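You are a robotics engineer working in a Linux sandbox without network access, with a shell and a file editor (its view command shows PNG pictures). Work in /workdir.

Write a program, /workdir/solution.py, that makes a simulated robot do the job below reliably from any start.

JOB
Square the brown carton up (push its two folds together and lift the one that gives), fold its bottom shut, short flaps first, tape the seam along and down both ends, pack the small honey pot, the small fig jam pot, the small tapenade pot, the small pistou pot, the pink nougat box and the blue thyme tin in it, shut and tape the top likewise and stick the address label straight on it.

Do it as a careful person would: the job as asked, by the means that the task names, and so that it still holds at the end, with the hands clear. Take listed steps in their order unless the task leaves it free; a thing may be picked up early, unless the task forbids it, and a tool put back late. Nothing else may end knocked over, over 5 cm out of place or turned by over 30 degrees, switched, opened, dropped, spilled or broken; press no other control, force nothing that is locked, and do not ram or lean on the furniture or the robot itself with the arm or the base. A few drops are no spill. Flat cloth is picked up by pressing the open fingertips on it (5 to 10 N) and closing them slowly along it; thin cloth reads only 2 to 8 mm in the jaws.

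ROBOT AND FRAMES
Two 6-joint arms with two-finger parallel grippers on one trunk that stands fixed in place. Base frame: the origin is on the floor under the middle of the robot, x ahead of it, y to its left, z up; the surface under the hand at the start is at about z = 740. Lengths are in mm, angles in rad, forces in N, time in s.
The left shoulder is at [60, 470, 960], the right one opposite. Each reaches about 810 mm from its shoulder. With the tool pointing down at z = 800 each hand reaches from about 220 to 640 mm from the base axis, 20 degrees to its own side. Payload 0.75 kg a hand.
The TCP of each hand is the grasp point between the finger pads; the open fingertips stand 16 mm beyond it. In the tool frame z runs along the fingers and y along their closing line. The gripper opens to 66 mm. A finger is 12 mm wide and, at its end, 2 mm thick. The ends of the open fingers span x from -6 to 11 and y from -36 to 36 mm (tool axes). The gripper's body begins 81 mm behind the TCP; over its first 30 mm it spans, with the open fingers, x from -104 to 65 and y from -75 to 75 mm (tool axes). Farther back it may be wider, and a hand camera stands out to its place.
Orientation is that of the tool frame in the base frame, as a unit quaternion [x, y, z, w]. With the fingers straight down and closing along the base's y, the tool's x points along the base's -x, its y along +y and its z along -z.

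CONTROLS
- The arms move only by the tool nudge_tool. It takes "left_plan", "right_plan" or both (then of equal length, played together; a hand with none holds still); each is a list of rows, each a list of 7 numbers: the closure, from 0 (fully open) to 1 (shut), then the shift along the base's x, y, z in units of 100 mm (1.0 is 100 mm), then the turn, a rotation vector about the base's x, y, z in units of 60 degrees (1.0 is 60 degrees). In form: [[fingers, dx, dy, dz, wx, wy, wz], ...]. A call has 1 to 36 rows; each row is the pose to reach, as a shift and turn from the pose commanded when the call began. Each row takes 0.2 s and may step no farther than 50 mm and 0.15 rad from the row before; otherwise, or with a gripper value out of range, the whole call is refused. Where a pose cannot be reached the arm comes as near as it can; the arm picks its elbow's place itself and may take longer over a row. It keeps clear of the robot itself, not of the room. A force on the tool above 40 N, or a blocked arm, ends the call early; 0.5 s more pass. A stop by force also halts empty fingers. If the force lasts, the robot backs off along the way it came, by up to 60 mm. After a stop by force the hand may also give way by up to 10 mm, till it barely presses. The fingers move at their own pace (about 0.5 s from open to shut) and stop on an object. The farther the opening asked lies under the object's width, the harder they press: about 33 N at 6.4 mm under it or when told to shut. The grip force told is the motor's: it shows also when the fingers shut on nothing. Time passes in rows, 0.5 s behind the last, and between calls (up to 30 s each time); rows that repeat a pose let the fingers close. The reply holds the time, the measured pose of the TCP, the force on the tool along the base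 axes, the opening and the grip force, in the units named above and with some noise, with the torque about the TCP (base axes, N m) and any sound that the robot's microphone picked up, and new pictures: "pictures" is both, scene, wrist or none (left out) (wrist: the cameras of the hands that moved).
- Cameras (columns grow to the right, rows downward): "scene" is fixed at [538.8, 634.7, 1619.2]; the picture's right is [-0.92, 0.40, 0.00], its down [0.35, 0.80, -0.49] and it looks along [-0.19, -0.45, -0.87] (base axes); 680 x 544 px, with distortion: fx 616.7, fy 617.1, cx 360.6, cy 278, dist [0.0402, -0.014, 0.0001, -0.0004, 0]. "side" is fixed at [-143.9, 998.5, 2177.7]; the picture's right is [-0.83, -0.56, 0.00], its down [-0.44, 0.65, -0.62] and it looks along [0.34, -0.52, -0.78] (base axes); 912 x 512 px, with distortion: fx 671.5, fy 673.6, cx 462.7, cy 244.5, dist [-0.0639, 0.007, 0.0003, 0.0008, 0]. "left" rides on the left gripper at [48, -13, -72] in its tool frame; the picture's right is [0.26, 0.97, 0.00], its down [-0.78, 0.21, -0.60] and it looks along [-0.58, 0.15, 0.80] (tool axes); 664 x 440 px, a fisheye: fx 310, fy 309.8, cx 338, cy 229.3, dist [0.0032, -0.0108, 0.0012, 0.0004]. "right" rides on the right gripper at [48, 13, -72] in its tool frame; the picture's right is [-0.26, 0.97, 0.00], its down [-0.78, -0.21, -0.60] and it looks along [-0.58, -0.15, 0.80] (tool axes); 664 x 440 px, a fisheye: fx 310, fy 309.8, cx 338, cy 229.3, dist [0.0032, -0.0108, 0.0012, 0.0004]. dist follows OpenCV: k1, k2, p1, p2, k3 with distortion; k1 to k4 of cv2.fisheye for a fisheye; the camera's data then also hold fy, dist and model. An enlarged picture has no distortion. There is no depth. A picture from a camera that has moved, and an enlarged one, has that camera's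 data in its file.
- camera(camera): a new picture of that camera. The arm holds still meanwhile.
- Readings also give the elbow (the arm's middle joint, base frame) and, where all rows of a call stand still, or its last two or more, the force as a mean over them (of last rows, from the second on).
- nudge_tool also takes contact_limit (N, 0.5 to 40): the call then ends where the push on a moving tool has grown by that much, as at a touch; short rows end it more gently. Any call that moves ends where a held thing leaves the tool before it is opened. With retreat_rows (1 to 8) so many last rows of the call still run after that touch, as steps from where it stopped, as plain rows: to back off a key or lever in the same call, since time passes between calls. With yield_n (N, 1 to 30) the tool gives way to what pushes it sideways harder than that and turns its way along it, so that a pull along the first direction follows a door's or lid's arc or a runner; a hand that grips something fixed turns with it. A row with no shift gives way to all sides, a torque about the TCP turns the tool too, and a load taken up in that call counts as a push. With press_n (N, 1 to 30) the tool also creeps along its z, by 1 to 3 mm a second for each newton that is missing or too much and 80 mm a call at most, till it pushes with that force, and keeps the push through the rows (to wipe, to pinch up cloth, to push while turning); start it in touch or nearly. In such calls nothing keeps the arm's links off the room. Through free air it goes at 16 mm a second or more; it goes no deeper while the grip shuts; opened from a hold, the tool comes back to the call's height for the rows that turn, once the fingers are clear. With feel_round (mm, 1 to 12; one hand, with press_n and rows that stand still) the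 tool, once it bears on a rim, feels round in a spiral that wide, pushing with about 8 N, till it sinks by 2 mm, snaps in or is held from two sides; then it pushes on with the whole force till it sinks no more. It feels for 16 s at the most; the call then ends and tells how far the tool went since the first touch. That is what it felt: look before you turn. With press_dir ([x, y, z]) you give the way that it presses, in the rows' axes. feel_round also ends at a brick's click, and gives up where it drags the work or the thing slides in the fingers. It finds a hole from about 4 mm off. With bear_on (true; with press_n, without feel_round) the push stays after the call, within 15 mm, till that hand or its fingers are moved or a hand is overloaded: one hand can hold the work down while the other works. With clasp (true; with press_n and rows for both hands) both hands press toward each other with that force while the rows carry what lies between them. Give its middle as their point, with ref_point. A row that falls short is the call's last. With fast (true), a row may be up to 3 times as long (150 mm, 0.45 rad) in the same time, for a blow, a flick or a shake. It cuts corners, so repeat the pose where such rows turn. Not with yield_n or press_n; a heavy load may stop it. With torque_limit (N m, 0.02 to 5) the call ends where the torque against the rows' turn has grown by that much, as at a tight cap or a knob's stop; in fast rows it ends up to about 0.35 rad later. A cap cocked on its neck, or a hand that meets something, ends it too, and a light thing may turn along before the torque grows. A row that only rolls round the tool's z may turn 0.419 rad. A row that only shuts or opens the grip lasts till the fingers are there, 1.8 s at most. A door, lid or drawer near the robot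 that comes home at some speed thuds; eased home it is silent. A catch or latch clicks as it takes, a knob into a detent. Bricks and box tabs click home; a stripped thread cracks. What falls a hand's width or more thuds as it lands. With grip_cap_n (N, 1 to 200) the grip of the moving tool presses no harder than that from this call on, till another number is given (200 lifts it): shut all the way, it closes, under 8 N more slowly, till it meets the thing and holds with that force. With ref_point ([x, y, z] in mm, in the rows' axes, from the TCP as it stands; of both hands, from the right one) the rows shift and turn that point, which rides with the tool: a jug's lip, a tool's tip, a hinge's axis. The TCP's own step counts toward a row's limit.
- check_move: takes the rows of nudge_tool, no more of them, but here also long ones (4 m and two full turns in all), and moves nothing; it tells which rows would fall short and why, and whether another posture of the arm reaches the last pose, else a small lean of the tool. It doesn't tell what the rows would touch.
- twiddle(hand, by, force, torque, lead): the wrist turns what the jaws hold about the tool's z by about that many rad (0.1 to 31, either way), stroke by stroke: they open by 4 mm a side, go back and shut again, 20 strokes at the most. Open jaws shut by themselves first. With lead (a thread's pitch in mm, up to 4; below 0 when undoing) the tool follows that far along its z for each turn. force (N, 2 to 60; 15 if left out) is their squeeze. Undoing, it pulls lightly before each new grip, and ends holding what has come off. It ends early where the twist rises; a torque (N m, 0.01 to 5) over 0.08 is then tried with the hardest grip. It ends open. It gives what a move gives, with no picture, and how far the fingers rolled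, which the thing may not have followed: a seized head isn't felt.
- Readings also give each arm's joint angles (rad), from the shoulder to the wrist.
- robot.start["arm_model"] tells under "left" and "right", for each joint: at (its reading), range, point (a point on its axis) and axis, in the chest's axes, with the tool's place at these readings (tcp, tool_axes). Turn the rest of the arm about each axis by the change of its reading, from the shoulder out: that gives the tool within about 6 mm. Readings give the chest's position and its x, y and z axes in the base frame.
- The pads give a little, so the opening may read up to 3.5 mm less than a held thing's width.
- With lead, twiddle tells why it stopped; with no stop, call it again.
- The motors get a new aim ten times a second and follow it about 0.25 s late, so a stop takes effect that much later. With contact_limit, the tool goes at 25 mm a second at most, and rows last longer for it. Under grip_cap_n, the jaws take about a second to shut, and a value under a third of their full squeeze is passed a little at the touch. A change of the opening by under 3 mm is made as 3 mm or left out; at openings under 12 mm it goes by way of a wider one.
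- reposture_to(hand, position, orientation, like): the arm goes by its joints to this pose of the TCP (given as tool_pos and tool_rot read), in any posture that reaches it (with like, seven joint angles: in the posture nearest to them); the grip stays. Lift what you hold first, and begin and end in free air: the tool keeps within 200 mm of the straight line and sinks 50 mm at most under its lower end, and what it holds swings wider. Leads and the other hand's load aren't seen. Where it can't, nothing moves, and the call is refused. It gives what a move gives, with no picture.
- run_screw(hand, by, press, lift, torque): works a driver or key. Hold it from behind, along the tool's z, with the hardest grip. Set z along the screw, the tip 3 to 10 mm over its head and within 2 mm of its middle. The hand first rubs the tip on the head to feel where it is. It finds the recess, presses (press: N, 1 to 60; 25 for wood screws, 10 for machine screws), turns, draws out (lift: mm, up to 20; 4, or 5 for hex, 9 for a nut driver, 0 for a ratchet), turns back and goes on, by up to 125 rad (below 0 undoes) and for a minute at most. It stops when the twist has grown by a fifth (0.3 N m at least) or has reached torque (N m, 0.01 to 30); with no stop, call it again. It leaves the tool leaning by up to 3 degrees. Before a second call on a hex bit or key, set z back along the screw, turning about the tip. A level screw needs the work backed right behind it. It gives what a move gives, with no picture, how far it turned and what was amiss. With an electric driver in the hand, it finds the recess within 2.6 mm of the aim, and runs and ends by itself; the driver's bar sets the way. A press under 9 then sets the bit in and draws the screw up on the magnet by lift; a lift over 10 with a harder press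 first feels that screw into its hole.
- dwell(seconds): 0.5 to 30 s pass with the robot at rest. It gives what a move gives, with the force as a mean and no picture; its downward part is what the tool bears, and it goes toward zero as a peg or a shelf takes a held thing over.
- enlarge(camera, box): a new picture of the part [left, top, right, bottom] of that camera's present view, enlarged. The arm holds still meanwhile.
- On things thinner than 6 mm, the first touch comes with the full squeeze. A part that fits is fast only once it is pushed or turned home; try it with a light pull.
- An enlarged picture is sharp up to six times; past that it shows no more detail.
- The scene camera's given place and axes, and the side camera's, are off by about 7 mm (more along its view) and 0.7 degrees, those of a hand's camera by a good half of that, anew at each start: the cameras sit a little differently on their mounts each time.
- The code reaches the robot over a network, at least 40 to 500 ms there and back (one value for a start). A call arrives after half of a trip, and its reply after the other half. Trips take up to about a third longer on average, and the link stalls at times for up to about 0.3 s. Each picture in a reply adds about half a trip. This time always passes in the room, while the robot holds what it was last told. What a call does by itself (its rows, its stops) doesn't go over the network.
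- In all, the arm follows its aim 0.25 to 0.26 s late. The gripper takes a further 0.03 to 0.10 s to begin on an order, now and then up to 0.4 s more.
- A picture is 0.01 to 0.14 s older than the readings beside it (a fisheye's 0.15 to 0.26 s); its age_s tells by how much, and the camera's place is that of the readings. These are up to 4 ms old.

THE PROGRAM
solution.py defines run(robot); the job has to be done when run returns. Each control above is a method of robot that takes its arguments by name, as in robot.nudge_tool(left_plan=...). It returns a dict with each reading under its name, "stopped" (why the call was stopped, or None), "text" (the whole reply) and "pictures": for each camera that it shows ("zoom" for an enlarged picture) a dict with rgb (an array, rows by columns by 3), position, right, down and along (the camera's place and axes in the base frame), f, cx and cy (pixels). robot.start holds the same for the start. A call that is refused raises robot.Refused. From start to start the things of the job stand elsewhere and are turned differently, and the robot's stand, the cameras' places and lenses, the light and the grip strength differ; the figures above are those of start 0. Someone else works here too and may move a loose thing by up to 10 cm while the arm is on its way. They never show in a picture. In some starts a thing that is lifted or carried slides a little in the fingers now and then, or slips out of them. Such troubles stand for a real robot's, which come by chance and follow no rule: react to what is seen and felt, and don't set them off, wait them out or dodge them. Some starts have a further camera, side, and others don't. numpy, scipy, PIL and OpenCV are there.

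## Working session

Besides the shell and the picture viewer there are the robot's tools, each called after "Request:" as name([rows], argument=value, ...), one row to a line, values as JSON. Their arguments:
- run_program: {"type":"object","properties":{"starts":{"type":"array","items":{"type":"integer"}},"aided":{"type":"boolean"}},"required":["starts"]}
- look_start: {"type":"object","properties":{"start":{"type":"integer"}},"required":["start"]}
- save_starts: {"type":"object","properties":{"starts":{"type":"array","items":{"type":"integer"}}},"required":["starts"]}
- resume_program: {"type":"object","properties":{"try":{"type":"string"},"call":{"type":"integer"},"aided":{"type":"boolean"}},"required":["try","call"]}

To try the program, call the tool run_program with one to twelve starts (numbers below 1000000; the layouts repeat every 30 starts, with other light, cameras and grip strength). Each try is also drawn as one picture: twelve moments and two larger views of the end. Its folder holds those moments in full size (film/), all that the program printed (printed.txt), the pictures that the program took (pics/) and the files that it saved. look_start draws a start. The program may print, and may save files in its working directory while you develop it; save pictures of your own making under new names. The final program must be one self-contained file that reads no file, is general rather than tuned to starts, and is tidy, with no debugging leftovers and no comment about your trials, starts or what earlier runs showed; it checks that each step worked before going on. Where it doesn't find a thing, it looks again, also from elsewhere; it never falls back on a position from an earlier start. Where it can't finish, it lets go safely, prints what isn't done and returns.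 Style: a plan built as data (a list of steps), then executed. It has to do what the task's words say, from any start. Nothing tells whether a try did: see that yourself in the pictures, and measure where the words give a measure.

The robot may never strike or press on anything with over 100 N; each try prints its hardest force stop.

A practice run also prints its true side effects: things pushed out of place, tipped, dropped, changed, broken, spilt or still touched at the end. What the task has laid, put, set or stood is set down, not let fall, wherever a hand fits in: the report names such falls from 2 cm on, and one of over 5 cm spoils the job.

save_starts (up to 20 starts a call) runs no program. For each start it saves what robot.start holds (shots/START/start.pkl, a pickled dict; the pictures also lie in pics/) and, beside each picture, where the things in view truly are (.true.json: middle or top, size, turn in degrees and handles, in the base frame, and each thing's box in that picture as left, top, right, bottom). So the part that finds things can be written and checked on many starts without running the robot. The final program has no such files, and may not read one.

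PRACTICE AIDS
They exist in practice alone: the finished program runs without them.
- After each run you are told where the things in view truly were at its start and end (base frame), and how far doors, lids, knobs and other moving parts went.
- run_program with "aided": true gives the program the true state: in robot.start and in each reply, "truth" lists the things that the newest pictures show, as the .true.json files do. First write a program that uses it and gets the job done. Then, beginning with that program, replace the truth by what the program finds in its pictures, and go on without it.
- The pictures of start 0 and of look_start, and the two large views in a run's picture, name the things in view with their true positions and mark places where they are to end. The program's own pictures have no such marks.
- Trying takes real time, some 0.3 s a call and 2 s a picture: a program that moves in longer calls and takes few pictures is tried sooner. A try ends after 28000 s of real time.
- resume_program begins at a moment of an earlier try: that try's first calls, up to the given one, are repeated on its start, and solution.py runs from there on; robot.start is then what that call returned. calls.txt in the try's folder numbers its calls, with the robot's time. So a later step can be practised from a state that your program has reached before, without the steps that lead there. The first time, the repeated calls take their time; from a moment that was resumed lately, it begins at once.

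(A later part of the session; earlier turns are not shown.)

```bash
cd /workdir; ls runs | tail -30; wc -l lib/*.py
```

```text
084_start85
085_start13
085_start14
085_start15
085_start26
085_start27
085_start29
085_start3
085_start69
085_start85
086_start3000
086_start3001
086_start3004
086_start3005
086_start3008
086_start3010
086_start3011
086_start3017
086_start3018
086_start3020
087_start4022
087_start4023
087_start4026
087_start4027
087_start4029
087_start4032
087_start4033
087_start4034
087_start4035
087_start4036
    97 lib/a_geo.py
   194 lib/b_arm.py
   165 lib/c_rig.py
    90 lib/d_things.py
   175 lib/e_sight.py
   274 lib/e_view.py
   203 lib/f_eyes.py
   594 lib/g_job.py
    40 lib/h_plan.py
    10 lib/i_run.py
   146 lib/z_dev.py
  1988 total
```

```bash
cd /workdir; cat lib/g_job.py
```

```text
# ---------------------------------------------------------------- the work

SQUARED_Y = -14  # where the carton stands once it is squared
GUN_ROLL = [(0, 0, 0), (8, 3, 0), (16, 6, 0), (30, 10, -3), (45, 15, -6), (60, 22, -10), (70, 30, -14)]  # from lying to held
GUN_CREEP = vec(8, 0, 0)  # how far the gun works its way out of the grip while taping
LANDING, TOP_END = 91, 93  # how far from the seam's middle the roller comes down on it and leaves it
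LEG_START, LEG_END, LEG_PRESS = 25, 53, 5.6  # the roller's way on an end wall, below its height on the seam, and its push
LABEL_ASIDE = 38  # from the seam to the label's middle


class Job(Eyes):
    """The steps of the job. Each looks before it acts, and checks what it has done."""

    level = 0  # how much higher than expected the right hand has felt the flat carton
    holding = False  # whether the left hand lies on the carton's flaps
    labelled = False  # whether the label has been brought to the carton
    gun_home = None  # where the tape gun belongs
    nod = slid = 0  # how far the tape gun has turned and slid in the grip
    veer = 0  # how far its roller has been seen to veer aside on the far end

    def attempt(self, title, method, args):
        """Do a step. If it fails, take the hands back, look at the carton again and try anew. Tells whether it worked."""
        for again in range(5):
            try:
                if again:
                    self.recover()
                getattr(self, method)(**args)
                return True
            except Trouble as trouble:
                print(f'Could not {title}: {trouble}.')
        return False

    def recover(self):
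        free = ['right'] if self.holding else HANDS
        for h in free:
            self.withdraw(h)
        if self.carton and not self.holding:
            self.see_carton('left')

    def give_up(self):
        """Put the tape gun down if it is held, and take the hands away."""
        acts = [(self.put_gun, ())] * (self.arms['right'].load is not None) + [(self.withdraw, (h,)) for h in HANDS] + [(self.park, (HANDS,))]
        for act, args in acts:
            try:
                act(*args)
            except Trouble as trouble:
                print(f'While letting go: {trouble}.')

    def park(self, hands):
        for h in hands:
            self.travel(h, tip_at(vec(340, 340 * SIDE[h], 980), DOWN, 0))

    def pinch_flap(self, hand, pose):
        """Slide the half-open fingers over a flap's edge and shut them on it."""
        self.go(**{hand: (*pose[:2], .5)}, step=16)
        self.go(**{hand: (*pose[:2], 1)}, hold=2)
        if not 1 < self.arms[hand].gap < 6:
            raise Trouble(f'the {hand} hand missed the flap')

    # ------------------------------------------------------------ squaring

    def squaring(self, place, along, angle, press=0, bend=0, off=(0, 0), up=(0, 0)):
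        """Both hands at the folds of the carton, which lay flat at this place and is open by an angle. The right one presses
        toward the wall's foot and bends the creases; the left one holds against it and slides the carton toward the table's middle."""
        origin, axes = frame(place)
        slide = (SQUARED_Y - place[1]) * np.interp(angle, (20, 60), (0, 1))
        force = press * vec(0, cos(angle), -sin(angle)) + bend * vec(0, sin(angle), cos(angle))
        against = force[1] - .4 * force[2] * np.interp(angle, (15, 25, 60, 70, 86), (0, 1, 1, 0, -.5))
        left = vec(along, LONG + CARD * sin(angle) + off[0] + slide, 2.5 + up[0])
        right = vec(along, slide - LONG - 2 * WIDE * cos(angle) - off[1], CARD - .4 + 2 * WIDE * sin(angle) + up[1] + self.level)
        tilts = np.interp(angle, (30, 60, 84), (17, 22, 28)), np.interp(angle, (10, 45, 87, 112), (14, 35, 40, 32))
        return {'left': tip_at(origin + axes @ left, axes @ rot(X, -tilts[0]) @ aim(-Z, -Y), 1, (9, 0, 16), axes @ (-max(against, 0) * Y)),
                'right': tip_at(origin + axes @ right, axes @ rot(X, tilts[1]) @ DOWN, 0, (0, -33, 16), axes @ force)}

    def squaring_ease(self, place, along):
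        way = [self.squaring(place, along, 2, off=(7, 7))] + [self.squaring(place, along, a) for a in (12, 20, 32, 50, 86)]
        rim = box_skin(flat_boxes(place)[0], 15)
        room = min(box_distance(rim, b).min() for b in self.obstacles(but=('table', 'carton')))
        return sum(self.ease(h, [w[h] for w in way], ['carton']) for h in HANDS) - max(0, .4 - room / 40) ** 2

    def slide_flat(self):
        """Slide the flat carton, by two fingertips on it, to where the hands get at both its folds."""
        options = [(vec(x, y, 0), along) for x in (360, 380, 400) for y in range(50, 160, 10) for along in (0, -25)]
        goal, self.along = max(options, key=lambda o: self.squaring_ease(*o) - abs(o[0] - (405, 90, 0)).sum() / 5000 + o[1] / 5000)
        for _ in range(4):
            place = self.see_flat()
            if (abs(place - goal) < (10, 6, 2.5)).all():
                return

            def tips(t, up=0, force=0):
                out = {}
                for h, y in (('left', 20), ('right', -220)):
                    a, b, p = (origin + axes @ vec(0, y, 12 + up) for origin, axes in map(frame, (place, goal, place + t * (goal - place))))
                    out[h] = tip_at(p, rot(X, -8 * SIDE[h]) @ DOWN, 1, force=force * (.4 * (t > 0) * (b - a) / max(norm(b - a), 5) - Z))
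                return out

            for h in HANDS:
                self.travel(h, tips(0, 70)[h], tips(1)[h])
            self.go(**tips(0), step=15)
            self.go(**tips(0, 0, 9))
            self.level = np.clip(self.lag('right')[2], -2.5, 2.5)
            self.go(**{h: [tips(t, 0, 9)[h] for t in (.02, .25, .5, .75, 1)] for h in HANDS}, step=8)
            self.go(**{h: [tips(1)[h], tips(1, 70)[h]] for h in HANDS}, step=15)
            self.flat, self.things['carton'] = goal, flat_boxes(goal)
        raise Trouble('the flat carton does not slide into place')

    def square(self):
        """Push the two folds together, lift the right one, and bend the walls on past square so that they stay."""
        def hands(*state, **more):
            return self.squaring(self.flat, self.along, *state, **more)

        def opening(*angles):
            way = [hands(a, np.interp(a, (60, 86, 95, 102, 112, 125), (16, 25, 25, 15, 8, 3)), .089 * min(a, 62) + cos(a)) for a in angles]
            return {h: [w[h] for w in way] for h in HANDS}

        def in_folds():
            return sum(norm(self.lag(h)[1:]) for h in HANDS) < 10

        for h in HANDS:
            self.travel(h, hands(2, off=(7, 7), up=(60, 60))[h], *opening(12, 50, 86, 135)[h])
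        self.go(**hands(2, off=(7, 7), up=(6, 5)), step=12)
        self.settle(*HANDS)
        self.go(**hands(2, off=(7, 7)), step=3)
        self.go(**hands(2), step=3)
        self.go(**hands(2, 16), hold=1)
        caught = in_folds()
        if caught:
            self.go(**opening(7), step=3, hold=1)
            self.go(**opening(12, 20, 30), step=6)
        if not in_folds():
            back = [hands(a) for a in (30, 20, 10) if caught] + [hands(4), hands(4, off=(8, 8)), hands(4, off=(8, 8), up=(60, 60))]
            self.go(**{h: [w[h] for w in back] for h in HANDS}, step=10)
            self.slide_flat()
            self.level += 1 if caught else -1.5
            raise Trouble('the flat carton does not open')
        self.go(**opening(45, 60, 72, 86), step=8)
        self.go(left=hands(86, off=(14, 0), up=(3, 0))['left'], right=opening(94)['right'], step=5)
        self.go(left=[hands(86, off=(y, 0), up=(z, 0))['left'] for y, z in ((18, 45), (95, 150), (190, 230))])
        self.go(right=opening(102, 112, 125, 135.5)['right'], step=8)
        self.call('dwell', seconds=7)
        self.go(right=[hands(a, 0, bend, up=(0, up))['right'] for a, bend, up in ((130, 3, 1), (115, 1, 1), (100, 0, 2), (90, 0, 3), (78, 0, 4))], step=6)
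        self.go(right=hands(76, off=(0, 20), up=(0, 50))['right'], step=12)
        self.expect(Carton((self.flat[0], SQUARED_Y), rot(Z, self.flat[2]) @ LYING))
        if abs(self.see_carton('left').skew) > 18:
            raise Trouble('the carton does not stay square')

    # ------------------------------------------------------------ moving the carton

    def tip(self, place, axes, contact):
        """Clasp the carton by its sides, lift it a little, tip it by a quarter turn and set it down at a place."""
        start = self.carton
        if start.axes[:, 2] @ axes[:, 2] > .7:
            return
        across = np.round(start.axes.T @ Y * .7)
        half, before = abs(across @ vec(LONG, WIDE, 0)) + 1.5, start.axes @ across
        yaw = wrap(heading(axes @ across) - heading(before))
        turn = np.degrees(logm(rot(Z, -yaw) @ axes @ start.axes.T) @ before)
        down = -Z * np.sign(start.axes[2, 2] + axes[2, 2])

        def hands(t, up=0, out=0, force=0):
            carton = start.but(start.middle[:2] + t * (place - start.middle[:2]), rot(Z, yaw * t) @ rot(before, turn * t) @ start.axes)
            p, side, eye = carton.at(*contact) + up * Z, carton.axes @ across, carton.axes @ down
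            lean = 11 * eye[2]
            return {'left': tip_at(p + (half + out) * side, aim(-cos(lean) * side - sin(lean) * eye, eye), 0, force=-force * side),
                    'right': tip_at(p - (half + out) * side, aim(cos(11) * side - sin(11) * Z, -Z), 1, force=force * side)}

        way = [hands(0, 0, 0, 10)] + [hands(t, 15, 0, 10) for t in np.linspace(0, 1, 10)] + [hands(1, 0, 0, 10)]
        for h in HANDS:
            self.travel(h, hands(0, 15, 25)[h], *[w[h] for w in way])
        self.go(**hands(0, 0, 3), step=10)
        self.guesses = [start.but(place, axes)]
        self.go(**way[0])
        self.go(**way[1], step=12)
        self.go(**{h: [w[h] for w in way[2:]] for h in HANDS}, step=12, turn=5)
        self.go(**hands(1))
        self.go(**hands(1, 15, 25), step=10)
        self.expect(self.guesses.pop())
        self.see_carton('left')

    def other_end(self):
        """From here on, work on the end that is still open."""
        self.expect(Carton(self.carton.middle, self.carton.axes @ rot(Y, 180), lower=90))

    def swing(self, place):
        """Take the carton by a long flap and turn it till its seam runs away from the robot."""
        start = self.carton

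        def hand(t, back=0, grip=1, up=0):
            carton = start.but(start.middle[:2] + t * (place - start.middle[:2]), rot(Z, (1 - t) * heading(start.axes[:, 0])))
            crease, axes = carton.flap('left')
            R = carton.axes @ rot(Y, 15 - 37 * t) @ DOWN
            return tip_at(crease + 66 * axes[:, 1] - back * R[:, 2] + up * Z, R, grip)

        self.park(['right'])
        self.travel('left', hand(0, 55, .5), hand(.5), hand(1))
        self.pinch_flap('left', hand(0))
        self.go(left=[hand(t, up=2) for t in np.linspace(0, 1, 6)] + [hand(1)], step=12, turn=4)
        self.go(left=hand(1, 0, .6), hold=2)
        self.go(left=[hand(1, 42, .6), (hand(1, 42)[0] + vec(-20, 50, 10), None)])
        self.expect(start.but(place, EYE3))
        self.see_carton('left')

    def push(self, hand, wall, place, slope):
        """Push the upright carton by a wall to a place, with the tips of an open hand that slopes down toward it."""
        start = self.carton

        def at(t, out=0, up=0, force=0):
            carton = start.but(start.middle[:2] + t * (place - start.middle[:2]), rot(Z, heading(start.axes[:, 0]) * max(0, 1 - 2 * t)))
            middle, axes, _ = carton.wall(wall)
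            away = axes[:, 2]
            return tip_at(middle + (CARD / 2 + out) * away + (24 + up) * Z, aim(-cos(slope) * away - sin(slope) * Z, -Z), 0, (-2, 0, 16), -force * away)

        self.travel(hand, at(0, 25, 25), at(0), at(1))
        self.go(**{hand: [at(0, 5)] + [at(t, force=2) for t in (.25, .5, 1)]}, step=8)
        self.go(**{hand: at(1, 25, 25)})
        self.expect(start.but(place, EYE3))
        self.see_carton(hand)

    def shove(self, hand, place, slope):
        """Push the carton sideways to a place, and then away from the robot if it has come too near."""
        self.park([OTHER[hand]])
        self.push(hand, hand, place, slope)
        if self.carton.middle[0] < place[0] - 9:
            self.push(hand, 'near', vec(place[0], self.carton.middle[1]), 62)
        if norm(self.carton.middle[:2] - place) > 20:
            raise Trouble('the carton does not slide into place')

    # ------------------------------------------------------------ the flaps

    def fold_short(self, most, tilts, lean, aside):
        """Push both short flaps in at once, on past level, so that they stay well bent. The left hand takes the far one.
        Tilts, lean and aside give, over the flaps' angle, how each hand stands to get there."""
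        carton = self.carton

        def hand(h, angle, off=3, up=65):
            name = 'far' if h == 'left' else 'near'
            crease, axes = carton.flap(name, angle)
            out, side = carton.wall(name)[1][:, 2], carton.axes[:, 1] * SIDE[h]
            tilt, over, along = (np.interp(angle, (0, 45, 80, most), row[h]) for row in (tilts, lean, aside))
            back = cos(tilt) * (cos(over) * Z + sin(over) * side) + sin(tilt) * out
            return tip_at(crease + up * axes[:, 1] + off * axes[:, 2] + along * side, aim(-back, -out), 1, (9 if angle < tilt + 45 else 4, 0, 16))

        def both(angles, *more):
            return {h: [hand(h, a, *more) for a in angles] for h in HANDS}

        for h in HANDS:
            self.travel(h, hand(h, 0, 16, 105 if tilts[h][0] < 20 else 80), *both((0, 60, most))[h])
        self.go(**both([0], 14), step=10)
        self.go(**both(np.linspace(0, most, 10)), step=8, hold=1)
        rest = .58 * (most - 9)
        self.go(**both(np.linspace(most, rest - 12, 6)), step=10)
        self.go(**both([rest - 20], 25, 85))
        self.expect(carton.but(far=rest, near=rest, skew=0))
        seen = self.see_carton('left')
        if min(seen.flaps['far'], seen.flaps['near']) < 35:
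            raise Trouble('the short flaps do not stay bent')

    def holder(self, x, y, z, force=0, along=0, grip=0):
        """The left hand lying low across the carton's end, its fingertips at this place above the creases."""
        axes = self.carton.axes
        return tip_at(self.carton.at(x, y, RIM + z), axes @ aim(-sin(60) * Y - cos(60) * Z, Z), grip, (0, 0, 16), axes @ vec(along, 0, -force))

    def fold_long(self, tilt, most, eye):
        """Hold the short flaps down, fold each long flap over them by its end, and leave the left hand lying on both."""
        carton = self.carton

        def presser(z):
            R = carton.axes @ rot(X, max(0, z - 50) * .3) @ aim(-Z, Y)
            return tip_at(carton.at(0, -20 - max(0, z - 65) / 2, RIM + z), R, 0)

        def pinch(h, angle, back=0, grip=1):
            crease, axes = carton.flap(h, angle)
            R = carton.axes @ rot(X, angle * SIDE[h]) @ aim(sin(tilt) * X - cos(tilt) * Z, eye * Z)
< truncated lines 275-341 >
... R)], step=12)
        self.go(right=(p, R, 1), hold=3, limits={'grip_cap_n': 200})
        if not 18 < arm.gap < 28:
            raise Trouble('the hand missed the tape gun')
        del self.things['gun']
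        self.nod = self.slid = 0
        arm.cargo = (np.vstack([box_skin(b) for b in GUN_BOXES]) - GUN_HOLD) @ GUN_GRIP
        self.go(right=[self.gun_pose(*r) for r in GUN_ROLL[1:]], step=10, turn=4)
        arm.load = .4, GUN_GRIP.T @ vec(85, 15, -3)
        self.go(right=self.gun_pose(75, 35, -14, 100), step=10)
        if self.gun_home is None or norm((seen - self.gun_home)[:2]) > 35:
            self.gun_home = seen
        self.gun = self.gun_home - GUN_CREEP

    def put_gun(self):
        arm = self.arms['right']
        self.go(right=self.gun_pose(*GUN_ROLL[-1], 25), step=15)
        self.go(right=self.gun_pose(*GUN_ROLL[-1]), step=6)
        arm.unload()
        self.go(right=[self.gun_pose(*r) for r in GUN_ROLL[-2::-1]], step=10, turn=4)
        self.go(right=(None, None, .3), hold=2)
        self.shift('right', 90 * Z)
        self.things['gun'] = gun_boxes(self.gun)

    def roller(self, x, z, pitch, along=0, down=0):
        """The right hand with the gun's roller at this place on the seam, where it pushes along it and down.
        Under load the gun twists, nods and slides in the grip, and the hand makes up for that."""
        G = self.carton.axes @ rot(Y, pitch) @ rot(X, 90)
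        reach, force = -G @ GUN_HOLD, self.carton.axes @ vec(along, 0, -down)
        torque = np.cross(reach, force) / 1000
        moment = (torque + np.cross(G @ vec(85, 15, 0), 3.9 * Z) / 1000) @ G[:, 2]
        twist = np.sign(moment) * np.interp(abs(moment), (0, .5, .8, 1.1), (0, 1.5, 9.5, 14))
        return (self.carton.at(x, 0, RIM + 2 + ROLLER + z) - reach - self.slid * G[:, 0],
                G @ rot(Z, twist) @ rot(Y, -self.nod) @ GUN_GRIP, None, np.r_[force, torque])

    def tape(self, **how):
        """Tape the seam and both ends, take the hands back, and see that the strip is there."""
        arm = self.arms['right']
        if self.nod or not arm.load:
            self.take_gun()
        if not self.holding:
            self.travel('left', self.holder(12, -40, 110), self.holder(12, -15, 3))
            self.go(left=self.holder(12, -40, 70), step=10)
            self.hold_down()
        self.holding, self.guesses = False, [self.carton.but(left=53, right=53)]
        try:
            self.roll_tape(**how)
        finally:
            p, R = arm.pose()
            x = (p - R @ GUN_GRIP.T @ GUN_HOLD - self.carton.middle) @ self.carton.axes[:, 0]
            out = -25 if x < -LONG else 10 if x > LONG else 0
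            self.go(right=[(p + self.carton.axes @ vec(out, 0, 7), R, None, NO_PUSH), self.roller(x + 1.8 * out, 32, np.interp(x, (-100, 0), (60, 90))),
                           self.roller(min(x + 1.8 * out, 80), 100, 55)], step=8)
            x, y, _ = (self.arms['left'].tip() - self.carton.middle) @ self.carton.axes
            self.go(left=[self.holder(x, y, 3), self.holder(x - 10, y + 40, 70)])
            self.go(right=[self.gun_pose(85, 40, -5, 260, 170), self.gun_pose(75, 35, -14, 100)], step=15)
        if min(self.see_carton('left').flaps.values()) < 90:
            raise Trouble('the flaps have sprung open')
        for part, point, where in (('seam', (0, 0, RIM), (130, 60, 280)), ('near', (-LONG, 0, RIM - 25), (125, 30, 230)),
                                   ('far', (LONG, 0, RIM - 25), (68, 30, 220))):
            self.find(f'the tape ({part})', lambda view: is_taped(view, self.carton, part), 'left', self.carton.at(*point), *where)

    def roll_tape(self, weight, lead, pitch):
        """Roll a strip up the far end, along the seam and down the near end, and cut it there, while the left hand bears on
        the flaps with a weight. The roller starts a lead to the right, as it veers left. On the near end the gun has this pitch."""
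        carton, end, off = self.carton, LONG + CARD + ROLLER, np.zeros(2)

        def roller(x, z, *more):
            return self.roller(x + off[0], z + off[1], *more)

        def lag():
            return self.lag('right', -GUN_HOLD @ GUN_GRIP) @ carton.axes

        def press(way, x, z, pitch, along, down, nod=0):
            """Press the roller this way on a face, and note how far from its expected place that is met."""
            touch = roller(x, z, pitch)
            self.nod += nod
            self.go(right=[touch, roller(x, z, pitch, along, down)], step=5, turn=3)
            if lag() @ way > 13:
                raise Trouble('the roller slipped off the carton')
            off[:] += np.clip(lag() @ way, -12, 12) * way[::2]
            self.go(right=roller(x, z, pitch, along, down), step=5)

        def aside(z):
            return roller_aside(self.view('left'), carton, LANDING, z, lag()[1]) - lag()[1]

        def steer(right):
            self.nod += np.degrees(right / -GUN_HOLD[0])

        x, y, _ = (self.arms['left'].tip() - carton.middle) @ carton.axes
        self.go(left=self.holder(x, y, 3, weight, 3))
        self.go(right=[roller(end, 45, 80), roller(LANDING, 35, 100), roller(LANDING, 16, 100)], step=20, turn=4)
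        steer(.6 * aside(14 + lag()[2]) + lead + self.veer)
        self.go(right=[roller(LANDING + 15, 22, 95), roller(end + 16, 18, 85), roller(end + 10, -LEG_END, 92), roller(end + 5, -LEG_END, 92)],
                step=15, turn=4)
        press(-X, end, -LEG_END, 92, -LEG_PRESS, 0)
        self.go(right=roller(end, -12, 92, -LEG_PRESS), step=5)
        off[0], self.nod, self.slid = 0, self.nod + 4, 5
        self.go(right=[roller(end - 8, -17, 96), roller(end - 8, 14, 100), roller(LANDING, 14, 100)], step=6, turn=3)
        press(-Z, LANDING, 0, 100, -1, 8)
        left = aside(0)
        steer(left)
        self.veer += np.clip(left / 2, -4, 6)
        if abs(left) > 5:
            self.go(right=[roller(LANDING, 5, 100), roller(LANDING, 0, 100), roller(LANDING, 0, 100, -1, 8)], step=5)
        self.go(left=[self.holder(x, y, 10), self.holder(x, 10, 14), self.holder(0, 58, 14), self.holder(0, 58, 3, 14)], step=8)
        self.go(right=roller(-TOP_END, 0, 100, -1, 8), step=8)
        self.go(right=[roller(-TOP_END, 1, 100), roller(-97, 3, 70), roller(-97, 3, pitch)], left=self.holder(0, 58, 3, weight, -3), step=10, turn=5)
        self.go(right=[roller(-112, 3, pitch), roller(-end - 6, -9, pitch), roller(-end - 6, -LEG_START, pitch)], step=5)
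        off[1] -= np.clip(lag()[2], 0, 8)
        press(X, -end, -LEG_START, pitch, LEG_PRESS, 1, 6)
        self.go(right=roller(-end, -LEG_END, pitch, LEG_PRESS, 1), step=5)
        self.go(right=[roller(-end, -LEG_END, 48, 5), roller(-end - 2, -LEG_END, 56, 4), roller(-end - 5, -LEG_END, 64, 4)], step=8, turn=4)

    # ------------------------------------------------------------ the goods

    def pack(self, name, spot, grips):
        """Set one of the goods on a spot of the carton's floor. Grips are the ways the hand can stand there: yaw, pitch, lean."""
        end, span = self.carton.at(*spot, CARD / 2 - SHORT_RIM), 120 if name in self.packed else 30
        if name not in self.packed:
            self.fetch(name, end, grips)
        self.packed[name] = self.find(f'the packed {name}', lambda view: place_good(view, name, end, span, end[2]), 'left', self.carton.middle, 110, 82, 300)

    def fetch(self, name, end, grips):
        arm, carton, size = self.arms['left'], self.carton, GOODS[name]
        hold = vec(0 if size is POT else 14, 0, size[2] - 18)

        def closure(spare):
            return max(0, 1 - (size[1] + spare) / 66)

        def hand(p, axes, grip, up=0, closed=None):
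            return tip_at(p + axes @ hold + up * Z, axes @ grip, closed)

        def way(place, turn, grip):
            start, axes = frame((*place[:2], place[2] + turn), BOARD)
            back, clear = wrap(heading(carton.axes[:, 0]) - place[2] - turn), (start[1] - carton.middle[1] - 195) / (start[1] - end[1])
            return [hand(start, axes, grip, up, closed) for up, closed in ((60, closure(17)), (40, None), (0, None), (60, None))] + [
                hand(start + t * (end - start), rot(Z, back * t) @ axes, grip, 205) for t in np.linspace(np.clip(clear, 0, .5), 1, 4)]

        place = self.see_good(name, self.goods[name], 300)
        options = [(turn, rot(Z, yaw) @ aim(-Z, X) @ rot(Y, pitch) @ rot(X, lean), k) for k, (yaw, pitch, lean) in enumerate(grips)
                   for turn in range(0, 360, 20 if size is POT else 180)]
        turn, grip, _ = max(options, key=lambda o: self.ease('left', way(place, *o[:2]), [name, 'board']) - abs(wrap(place[2] + o[0])) / 20000 - .03 * o[2])
        above, hover, *rest = way(place, turn, grip)
        self.travel('left', above, *rest, hand(end, carton.axes, grip))
        self.go(left=hover, step=15)
        self.settle('left')
        seen = place_good(self.view('left'), name, place, 12, BOARD)
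        if seen is None or abs(wrap(seen[2] - place[2], 180)) > 12:
            raise Trouble(f'the {name} is not where it was')
        place = vec(*seen[:2], place[2] + wrap(seen[2] - place[2], 180))
        _, hover, down, *carry = way(place, turn, grip)
        self.go(left=[hover, down], step=8)
        if self.lag('left')[2] > 7:
            raise Trouble(f'the fingers did not get round the {name}')
        self.go(left=(None, None, 1), hold=5, limits={'grip_cap_n': 12})
        if abs(arm.gap - size[1] + 2) > 6:
            self.go(left=(None, None, closure(17)), hold=2, limits={'grip_cap_n': 200})
            raise Trouble(f'the hand missed the {name}')
        del self.things[name]
        arm.cargo, arm.load = (box_skin(good_box(name, place), 15) - down[0]) @ down[1], (.1, 16 * Z)
        inside = (arm.skin(arm.follow([*carry, hand(end, carton.axes, grip)], arm.q)[-1:], size[1] + 8)[0] - carton.middle) @ carton.axes
        inside = inside[inside[:, 2] < RIM + FLAP]
        middle = end - carton.axes @ ((inside.min(0) + inside.max(0)) / 2 * [1, 1, 0])
        try:
            self.go(left=[*carry, hand(middle, carton.axes, grip, 205)])
            self.settle('left')
            self.go(left=[hand(p, carton.axes, grip, up) for p, up in ((middle, 56), (end, 50), (end, 10))], step=12)
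            self.go(left=hand(end, carton.axes, grip, -5), step=4)
            if self.lag('left')[2] > 16:
                raise Trouble(f'the {name} does not reach the floor of the carton')
        except Trouble:
            here = arm.pose()[0]
            if arm.load:
                back = carry[:1] + [w for w in carry[1:] if norm((w[0] - down[0])[:2]) < norm((here - down[0])[:2])]
                self.go(left=[(vec(*here[:2], back[-1][0][2]), None), *back[::-1], down], step=15)
            elif abs(here[1] - carton.middle[1]) < WIDE:
                self.packed[name] = end
            arm.unload()
            self.go(left=(None, None, closure(12)), hold=3, limits={'grip_cap_n': 200})
            raise
        arm.unload()
        self.packed[name] = end
        self.go(left=hand(end, carton.axes, grip, -3, closure(9)), hold=3)
        self.go(left=[hand(p, carton.axes, grip, up) for p, up in ((end, 40), (middle, 56), (middle, 205))], step=15, limits={'grip_cap_n': 200})

    # ------------------------------------------------------------ the label

    def wiper(self, x, y, z, force=0):
        return self.holder(x, LABEL_ASIDE + y, 3 + z, force, grip=.6)

    def see_label(self, z, droop, span):
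        """How far the label is off its place, z above the carton and drooping by an angle, as the left hand's camera sees it."""
        p, level = self.carton.at(0, LABEL_ASIDE, RIM + 2 + z), rot(self.carton.axes[:, 1], -droop)
        place = vec(*p[:2], heading(self.carton.axes[:, 0]))

        def measure(view):
            view.camera = p + level @ (view.camera[0] - p), level @ view.camera[1]
            return place_label(view, place, span, p[2])

        return self.find('the label', measure, 'left', p, 130, 70, 260) - place

    def lay_label(self):
        """Take the label by its free end, lay it along the seam on one flap and press its other end on."""
        self.label = self.find('the label', lambda view: place_label(view, self.label, (110, 110, 25)), 'right', vec(*self.label[:2], LABEL_TOP), 160, 60, 240)
        origin, axes = frame(self.label, LABEL_TOP)
        self.things['feeder'], off = feeder_boxes(self.label), np.zeros(3)

        def hand(tilt):
            return rot(Y, tilt) @ rot(Z, -15) @ aim(X, Y)

        def pinch(x, z, tilt, grip=None):
            return tip_at(origin + axes @ vec(x - LABEL_HALF[0] + 13, 0, z), axes @ hand(tilt), grip)

        def lay(x, z, tilt):
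            turn = rot(Z, -off[2])
            middle = self.carton.at(0, LABEL_ASIDE, RIM + 2 + z) - turn @ vec(*off[:2], 0)
            return tip_at(middle + turn @ self.carton.axes[:, 0] * x, turn @ self.carton.axes @ hand(tilt))

        self.travel('right', pinch(-38, 15, 22, .6), pinch(0, 0, 22), lay(-38, 70, 5), lay(-42, 6, 22))
        self.go(right=pinch(-25, 6, 22))
        self.settle('right')
        self.go(right=pinch(0, 0, 22), step=8)
        self.go(right=(None, None, 1), hold=3)
        self.go(right=[pinch(-4, 8, 19), pinch(-15, 38, 14)], step=5)
        self.go(right=[pinch(-25, 90, 8), lay(-38, 70, 5)], step=15)
        self.settle('right')
        try:
            off[:] = self.see_label(60, 16, (25, 25, 27))
        except Trouble:
            self.go(right=[pinch(-25, 90, 8), pinch(-15, 38, 14), pinch(0, 2, 20), pinch(0, 2, 20, .6), pinch(-38, 15, 22)], step=10)
            raise
        self.labelled, self.things['label'] = True, [box((-60, -50, 0), (60, 50, 70), self.carton.at(0, LABEL_ASIDE, RIM), self.carton.axes)]
        self.travel('left', self.wiper(27, 120, 70), self.wiper(27, 0, 0))
        del self.things['label']
        self.go(right=lay(-38, 45, 7), step=10)
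        self.go(right=[lay(-38, 28, 7), lay(-41, 14, 15), lay(-42, 6, 22)], step=4, turn=3)
        self.go(left=[self.wiper(27, 0, 30), self.wiper(27, 0, 0), self.wiper(27, 0, 0, 8)], step=10)
        self.go(left=self.wiper(12, 0, 0, 8), step=5)
        self.go(right=(None, None, .85), hold=2)
        self.go(right=[lay(-68, 6, 22), lay(-74, 25, 22)], step=5)
        self.go(right=[lay(-85, 50, 22), lay(-115, 85, 22)])

    def stick_label(self):
        """Lay the label on, wipe it down from end to end, and see that it is straight."""
        if self.labelled:
            self.travel('left', self.wiper(12, 0, 50), self.wiper(12, 0, 0))
            self.go(left=[self.wiper(12, 0, 0), self.wiper(12, 0, 0, 8)], step=10)
        else:
            self.lay_label()
        self.go(left=[self.wiper(-34, 0, 0, 8), self.wiper(34, 0, 0, 8)], step=8)
        self.go(left=[self.wiper(34, 0, 0), self.wiper(34, 0, 20), self.wiper(20, 130, 90)])
        if abs(self.see_label(0, 0, (40, 40, 27))[2]) > 8:
            raise Trouble('the label is not straight')
```

```bash
cd /workdir; sed -n 270,345p lib/g_job.py; cat lib/h_plan.py lib/i_run.py
```

```text
            return tip_at(carton.at(0, -20 - max(0, z - 65) / 2, RIM + z), R, 0)

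        def pinch(h, angle, back=0, grip=1):
            crease, axes = carton.flap(h, angle)
            R = carton.axes @ rot(X, angle * SIDE[h]) @ aim(sin(tilt) * X - cos(tilt) * Z, eye * Z)
            return tip_at(crease + 70 * axes[:, 1] - 78 * carton.axes[:, 0] - back * R[:, 2], R, grip)

        def fold(h):
            first = carton.flaps[h]
            self.travel(h, pinch(h, first, 65, .5), *[pinch(h, a) for a in (first, 40, most)])
            self.pinch_flap(h, pinch(h, first))
            self.go(**{h: [pinch(h, a) for a in np.linspace(first, most, 6)[1:]]}, step=10)

        def on_flap(angle, off=3):
            return self.holder(15, WIDE + 2 - 60 * sin(angle) + off * cos(angle), 60 * cos(angle) + off * sin(angle))

        rest, short_free = carton.flaps['left'], carton.flaps['right'] < 20
        if short_free:
            self.travel('right', presser(120), presser(0))
            self.go(right=[presser(90), presser(65)])
            self.go(right=presser(-10), step=10)
            self.expect(carton.but(far=96, near=96))
            fold('left')
            rest = max(rest, .58 * (most - 9))
            self.go(left=[pinch('left', most - 15), pinch('left', rest)], step=10)
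            self.go(left=pinch('left', rest, 0, .6), hold=2)
            self.go(left=pinch('left', rest, 65, .6))
            self.expect(self.carton.but(left=rest))
        self.travel('left', on_flap(rest, 50), on_flap(90))
        self.go(left=[on_flap(rest, 8)] + [on_flap(a) for a in np.linspace(rest, 90, 5)] + [self.holder(15, 37, 3, 6)], step=10)
        self.expect(self.carton.but(left=89))
        if short_free:
            self.go(right=[presser(5), presser(65), presser(90), presser(120)])
        fold('right')
        height = 72 * cos(most) / sin(most) + 2
        self.go(left=[self.holder(15, 37, 3), self.holder(15, 35, height + 20), self.holder(15, -25, height + 16), self.holder(15, -25, height)], step=10)
        self.go(right=pinch('right', most, 0, .85), hold=2)
        self.go(right=[pinch('right', most, 38, .85), (pinch('right', most, 38)[0] + vec(-8, -25, 50), None)])
        self.hold_down()
        self.see_carton('right')
        self.holding = True

    def hold_down(self):
        self.go(left=[self.holder(12, -18, 3), self.holder(12, -18, 3, 10)], step=5, hold=1)
        if self.lag('left')[2] > 16:
            raise Trouble('the flaps do not go down')
        self.expect(self.carton.but(far=90, near=90, left=90, right=90))

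    # ------------------------------------------------------------ the tape

    def gun_pose(self, roll, pitch, yaw, up=0, aside=0):
        """The right hand with the gun at its place on the table, rolled onto its belly and raised by its handle."""
        origin, axes = frame(self.gun)
        G = axes @ rot(Z, yaw) @ rot(Y, pitch) @ rot(X, roll)
        origin = origin + axes @ vec(-min(10, roll), aside, up - (GUN_RIM @ G.T)[:, 2].min())
        return origin + G @ GUN_HOLD, G @ GUN_GRIP

    def take_gun(self):
        arm = self.arms['right']
        if arm.load:
            self.put_gun()
        self.see_gun(self.gun, (110, 110, 25), 320)
        p, R = self.gun_pose(0, 0, 0)
        self.travel('right', (p + 90 * Z, R, .3), (p, R))
        self.go(right=(p + 55 * Z, R))
        self.settle('right')
        seen = place_gun(self.view('right'), self.gun, (12, 12, 4))
        if seen is None:
            raise Trouble('the tape gun is not where it was')
        self.gun = seen
        p, R = self.gun_pose(0, 0, 0)
        self.go(right=[(p + 30 * Z, R), (p, R)], step=12)
        self.go(right=(p, R, 1), hold=3, limits={'grip_cap_n': 200})
        if not 18 < arm.gap < 28:
            raise Trouble('the hand missed the tape gun')
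        del self.things['gun']

# ---------------------------------------------------------------- the plan

def both(*row):
    return {'left': row, 'right': row}


PLAN = [
    ('find the flat carton', 'calibrate', {}),
    ('find the goods, the tape gun and the label', 'survey', {}),
    ('slide the flat carton clear', 'slide_flat', {}),
    ('square the carton up', 'square', {}),
    ('stand it on its top', 'tip', dict(place=vec(410, 30), axes=rot(Z, 90), contact=(0, -40, 0))),
    ('fold the short bottom flaps', 'fold_short', dict(most=128, tilts=both(45, 45, 38, 16), lean=both(0, 0, 0, 0), aside=both(0, 0, 0, 0))),
    ('turn the seam away from the robot', 'swing', dict(place=vec(402, -48))),
    ('fold the long bottom flaps', 'fold_long', dict(tilt=75, most=82, eye=1)),
    ('take the tape gun', 'take_gun', {}),
    ('tape the bottom', 'tape', dict(weight=25, lead=4, pitch=38)),
    ('put the tape gun back', 'put_gun', {}),
    ('turn to the top', 'other_end', {}),
    ('lay the carton on its end wall', 'tip', dict(place=vec(390, 0), axes=rot(Y, 90), contact=(-40, 0, -15))),
    ('stand it on its bottom', 'tip', dict(place=vec(392, 28), axes=EYE3, contact=(-45, 0, 30))),
    ('push it toward the goods', 'shove', dict(hand='right', place=vec(398, 75), slope=30)),
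    ('pack the honey pot', 'pack', dict(name='honey pot', spot=(65, -31), grips=[(342, 21, -8)])),
    ('pack the fig jam pot', 'pack', dict(name='fig jam pot', spot=(65, 31), grips=[(30, 24, 4)])),
    ('pack the tapenade pot', 'pack', dict(name='tapenade pot', spot=(7, -33), grips=[(150, -18, 12)])),
    ('pack the pistou pot', 'pack', dict(name='pistou pot', spot=(7, 33), grips=[(210, -18, -12)])),
    ('pack the nougat box', 'pack', dict(name='nougat box', spot=(-62, -27), grips=[(180, 9, 12), (0, -30, -10)])),
    ('pack the thyme tin', 'pack', dict(name='thyme tin', spot=(-62, 27), grips=[(180, 9, -12), (0, -30, 10)])),
    ('fold the short top flaps', 'fold_short', dict(most=112, tilts={'left': (0, -3, 0, 6), 'right': (35, 37, 36, 32)},
                                                    lean={'left': (20, 10, 3, 3), 'right': (20, 15, 7, 7)},
                                                    aside={'left': (15, -8, -4, -4), 'right': (-20, -10, -7, -7)})),
    ('push the carton toward the tape gun', 'shove', dict(hand='left', place=vec(400, -28), slope=13)),
    ('fold the long top flaps', 'fold_long', dict(tilt=60, most=61, eye=-1)),
    ('take the tape gun', 'take_gun', {}),
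    ('tape the top', 'tape', dict(weight=20, lead=10, pitch=42)),
    ('put the tape gun back', 'put_gun', {}),
    ('stick the label on', 'stick_label', {}),
    ('take the hands away', 'park', dict(hands=HANDS)),
]


def run(robot):
    job = Job(robot)
    for k, step in enumerate(PLAN):
        if not job.attempt(*step):
            job.give_up()
            print('Not done:', '; '.join(title for title, _, _ in PLAN[k:]))
            return
    print('The carton is packed, taped and labelled.')
```

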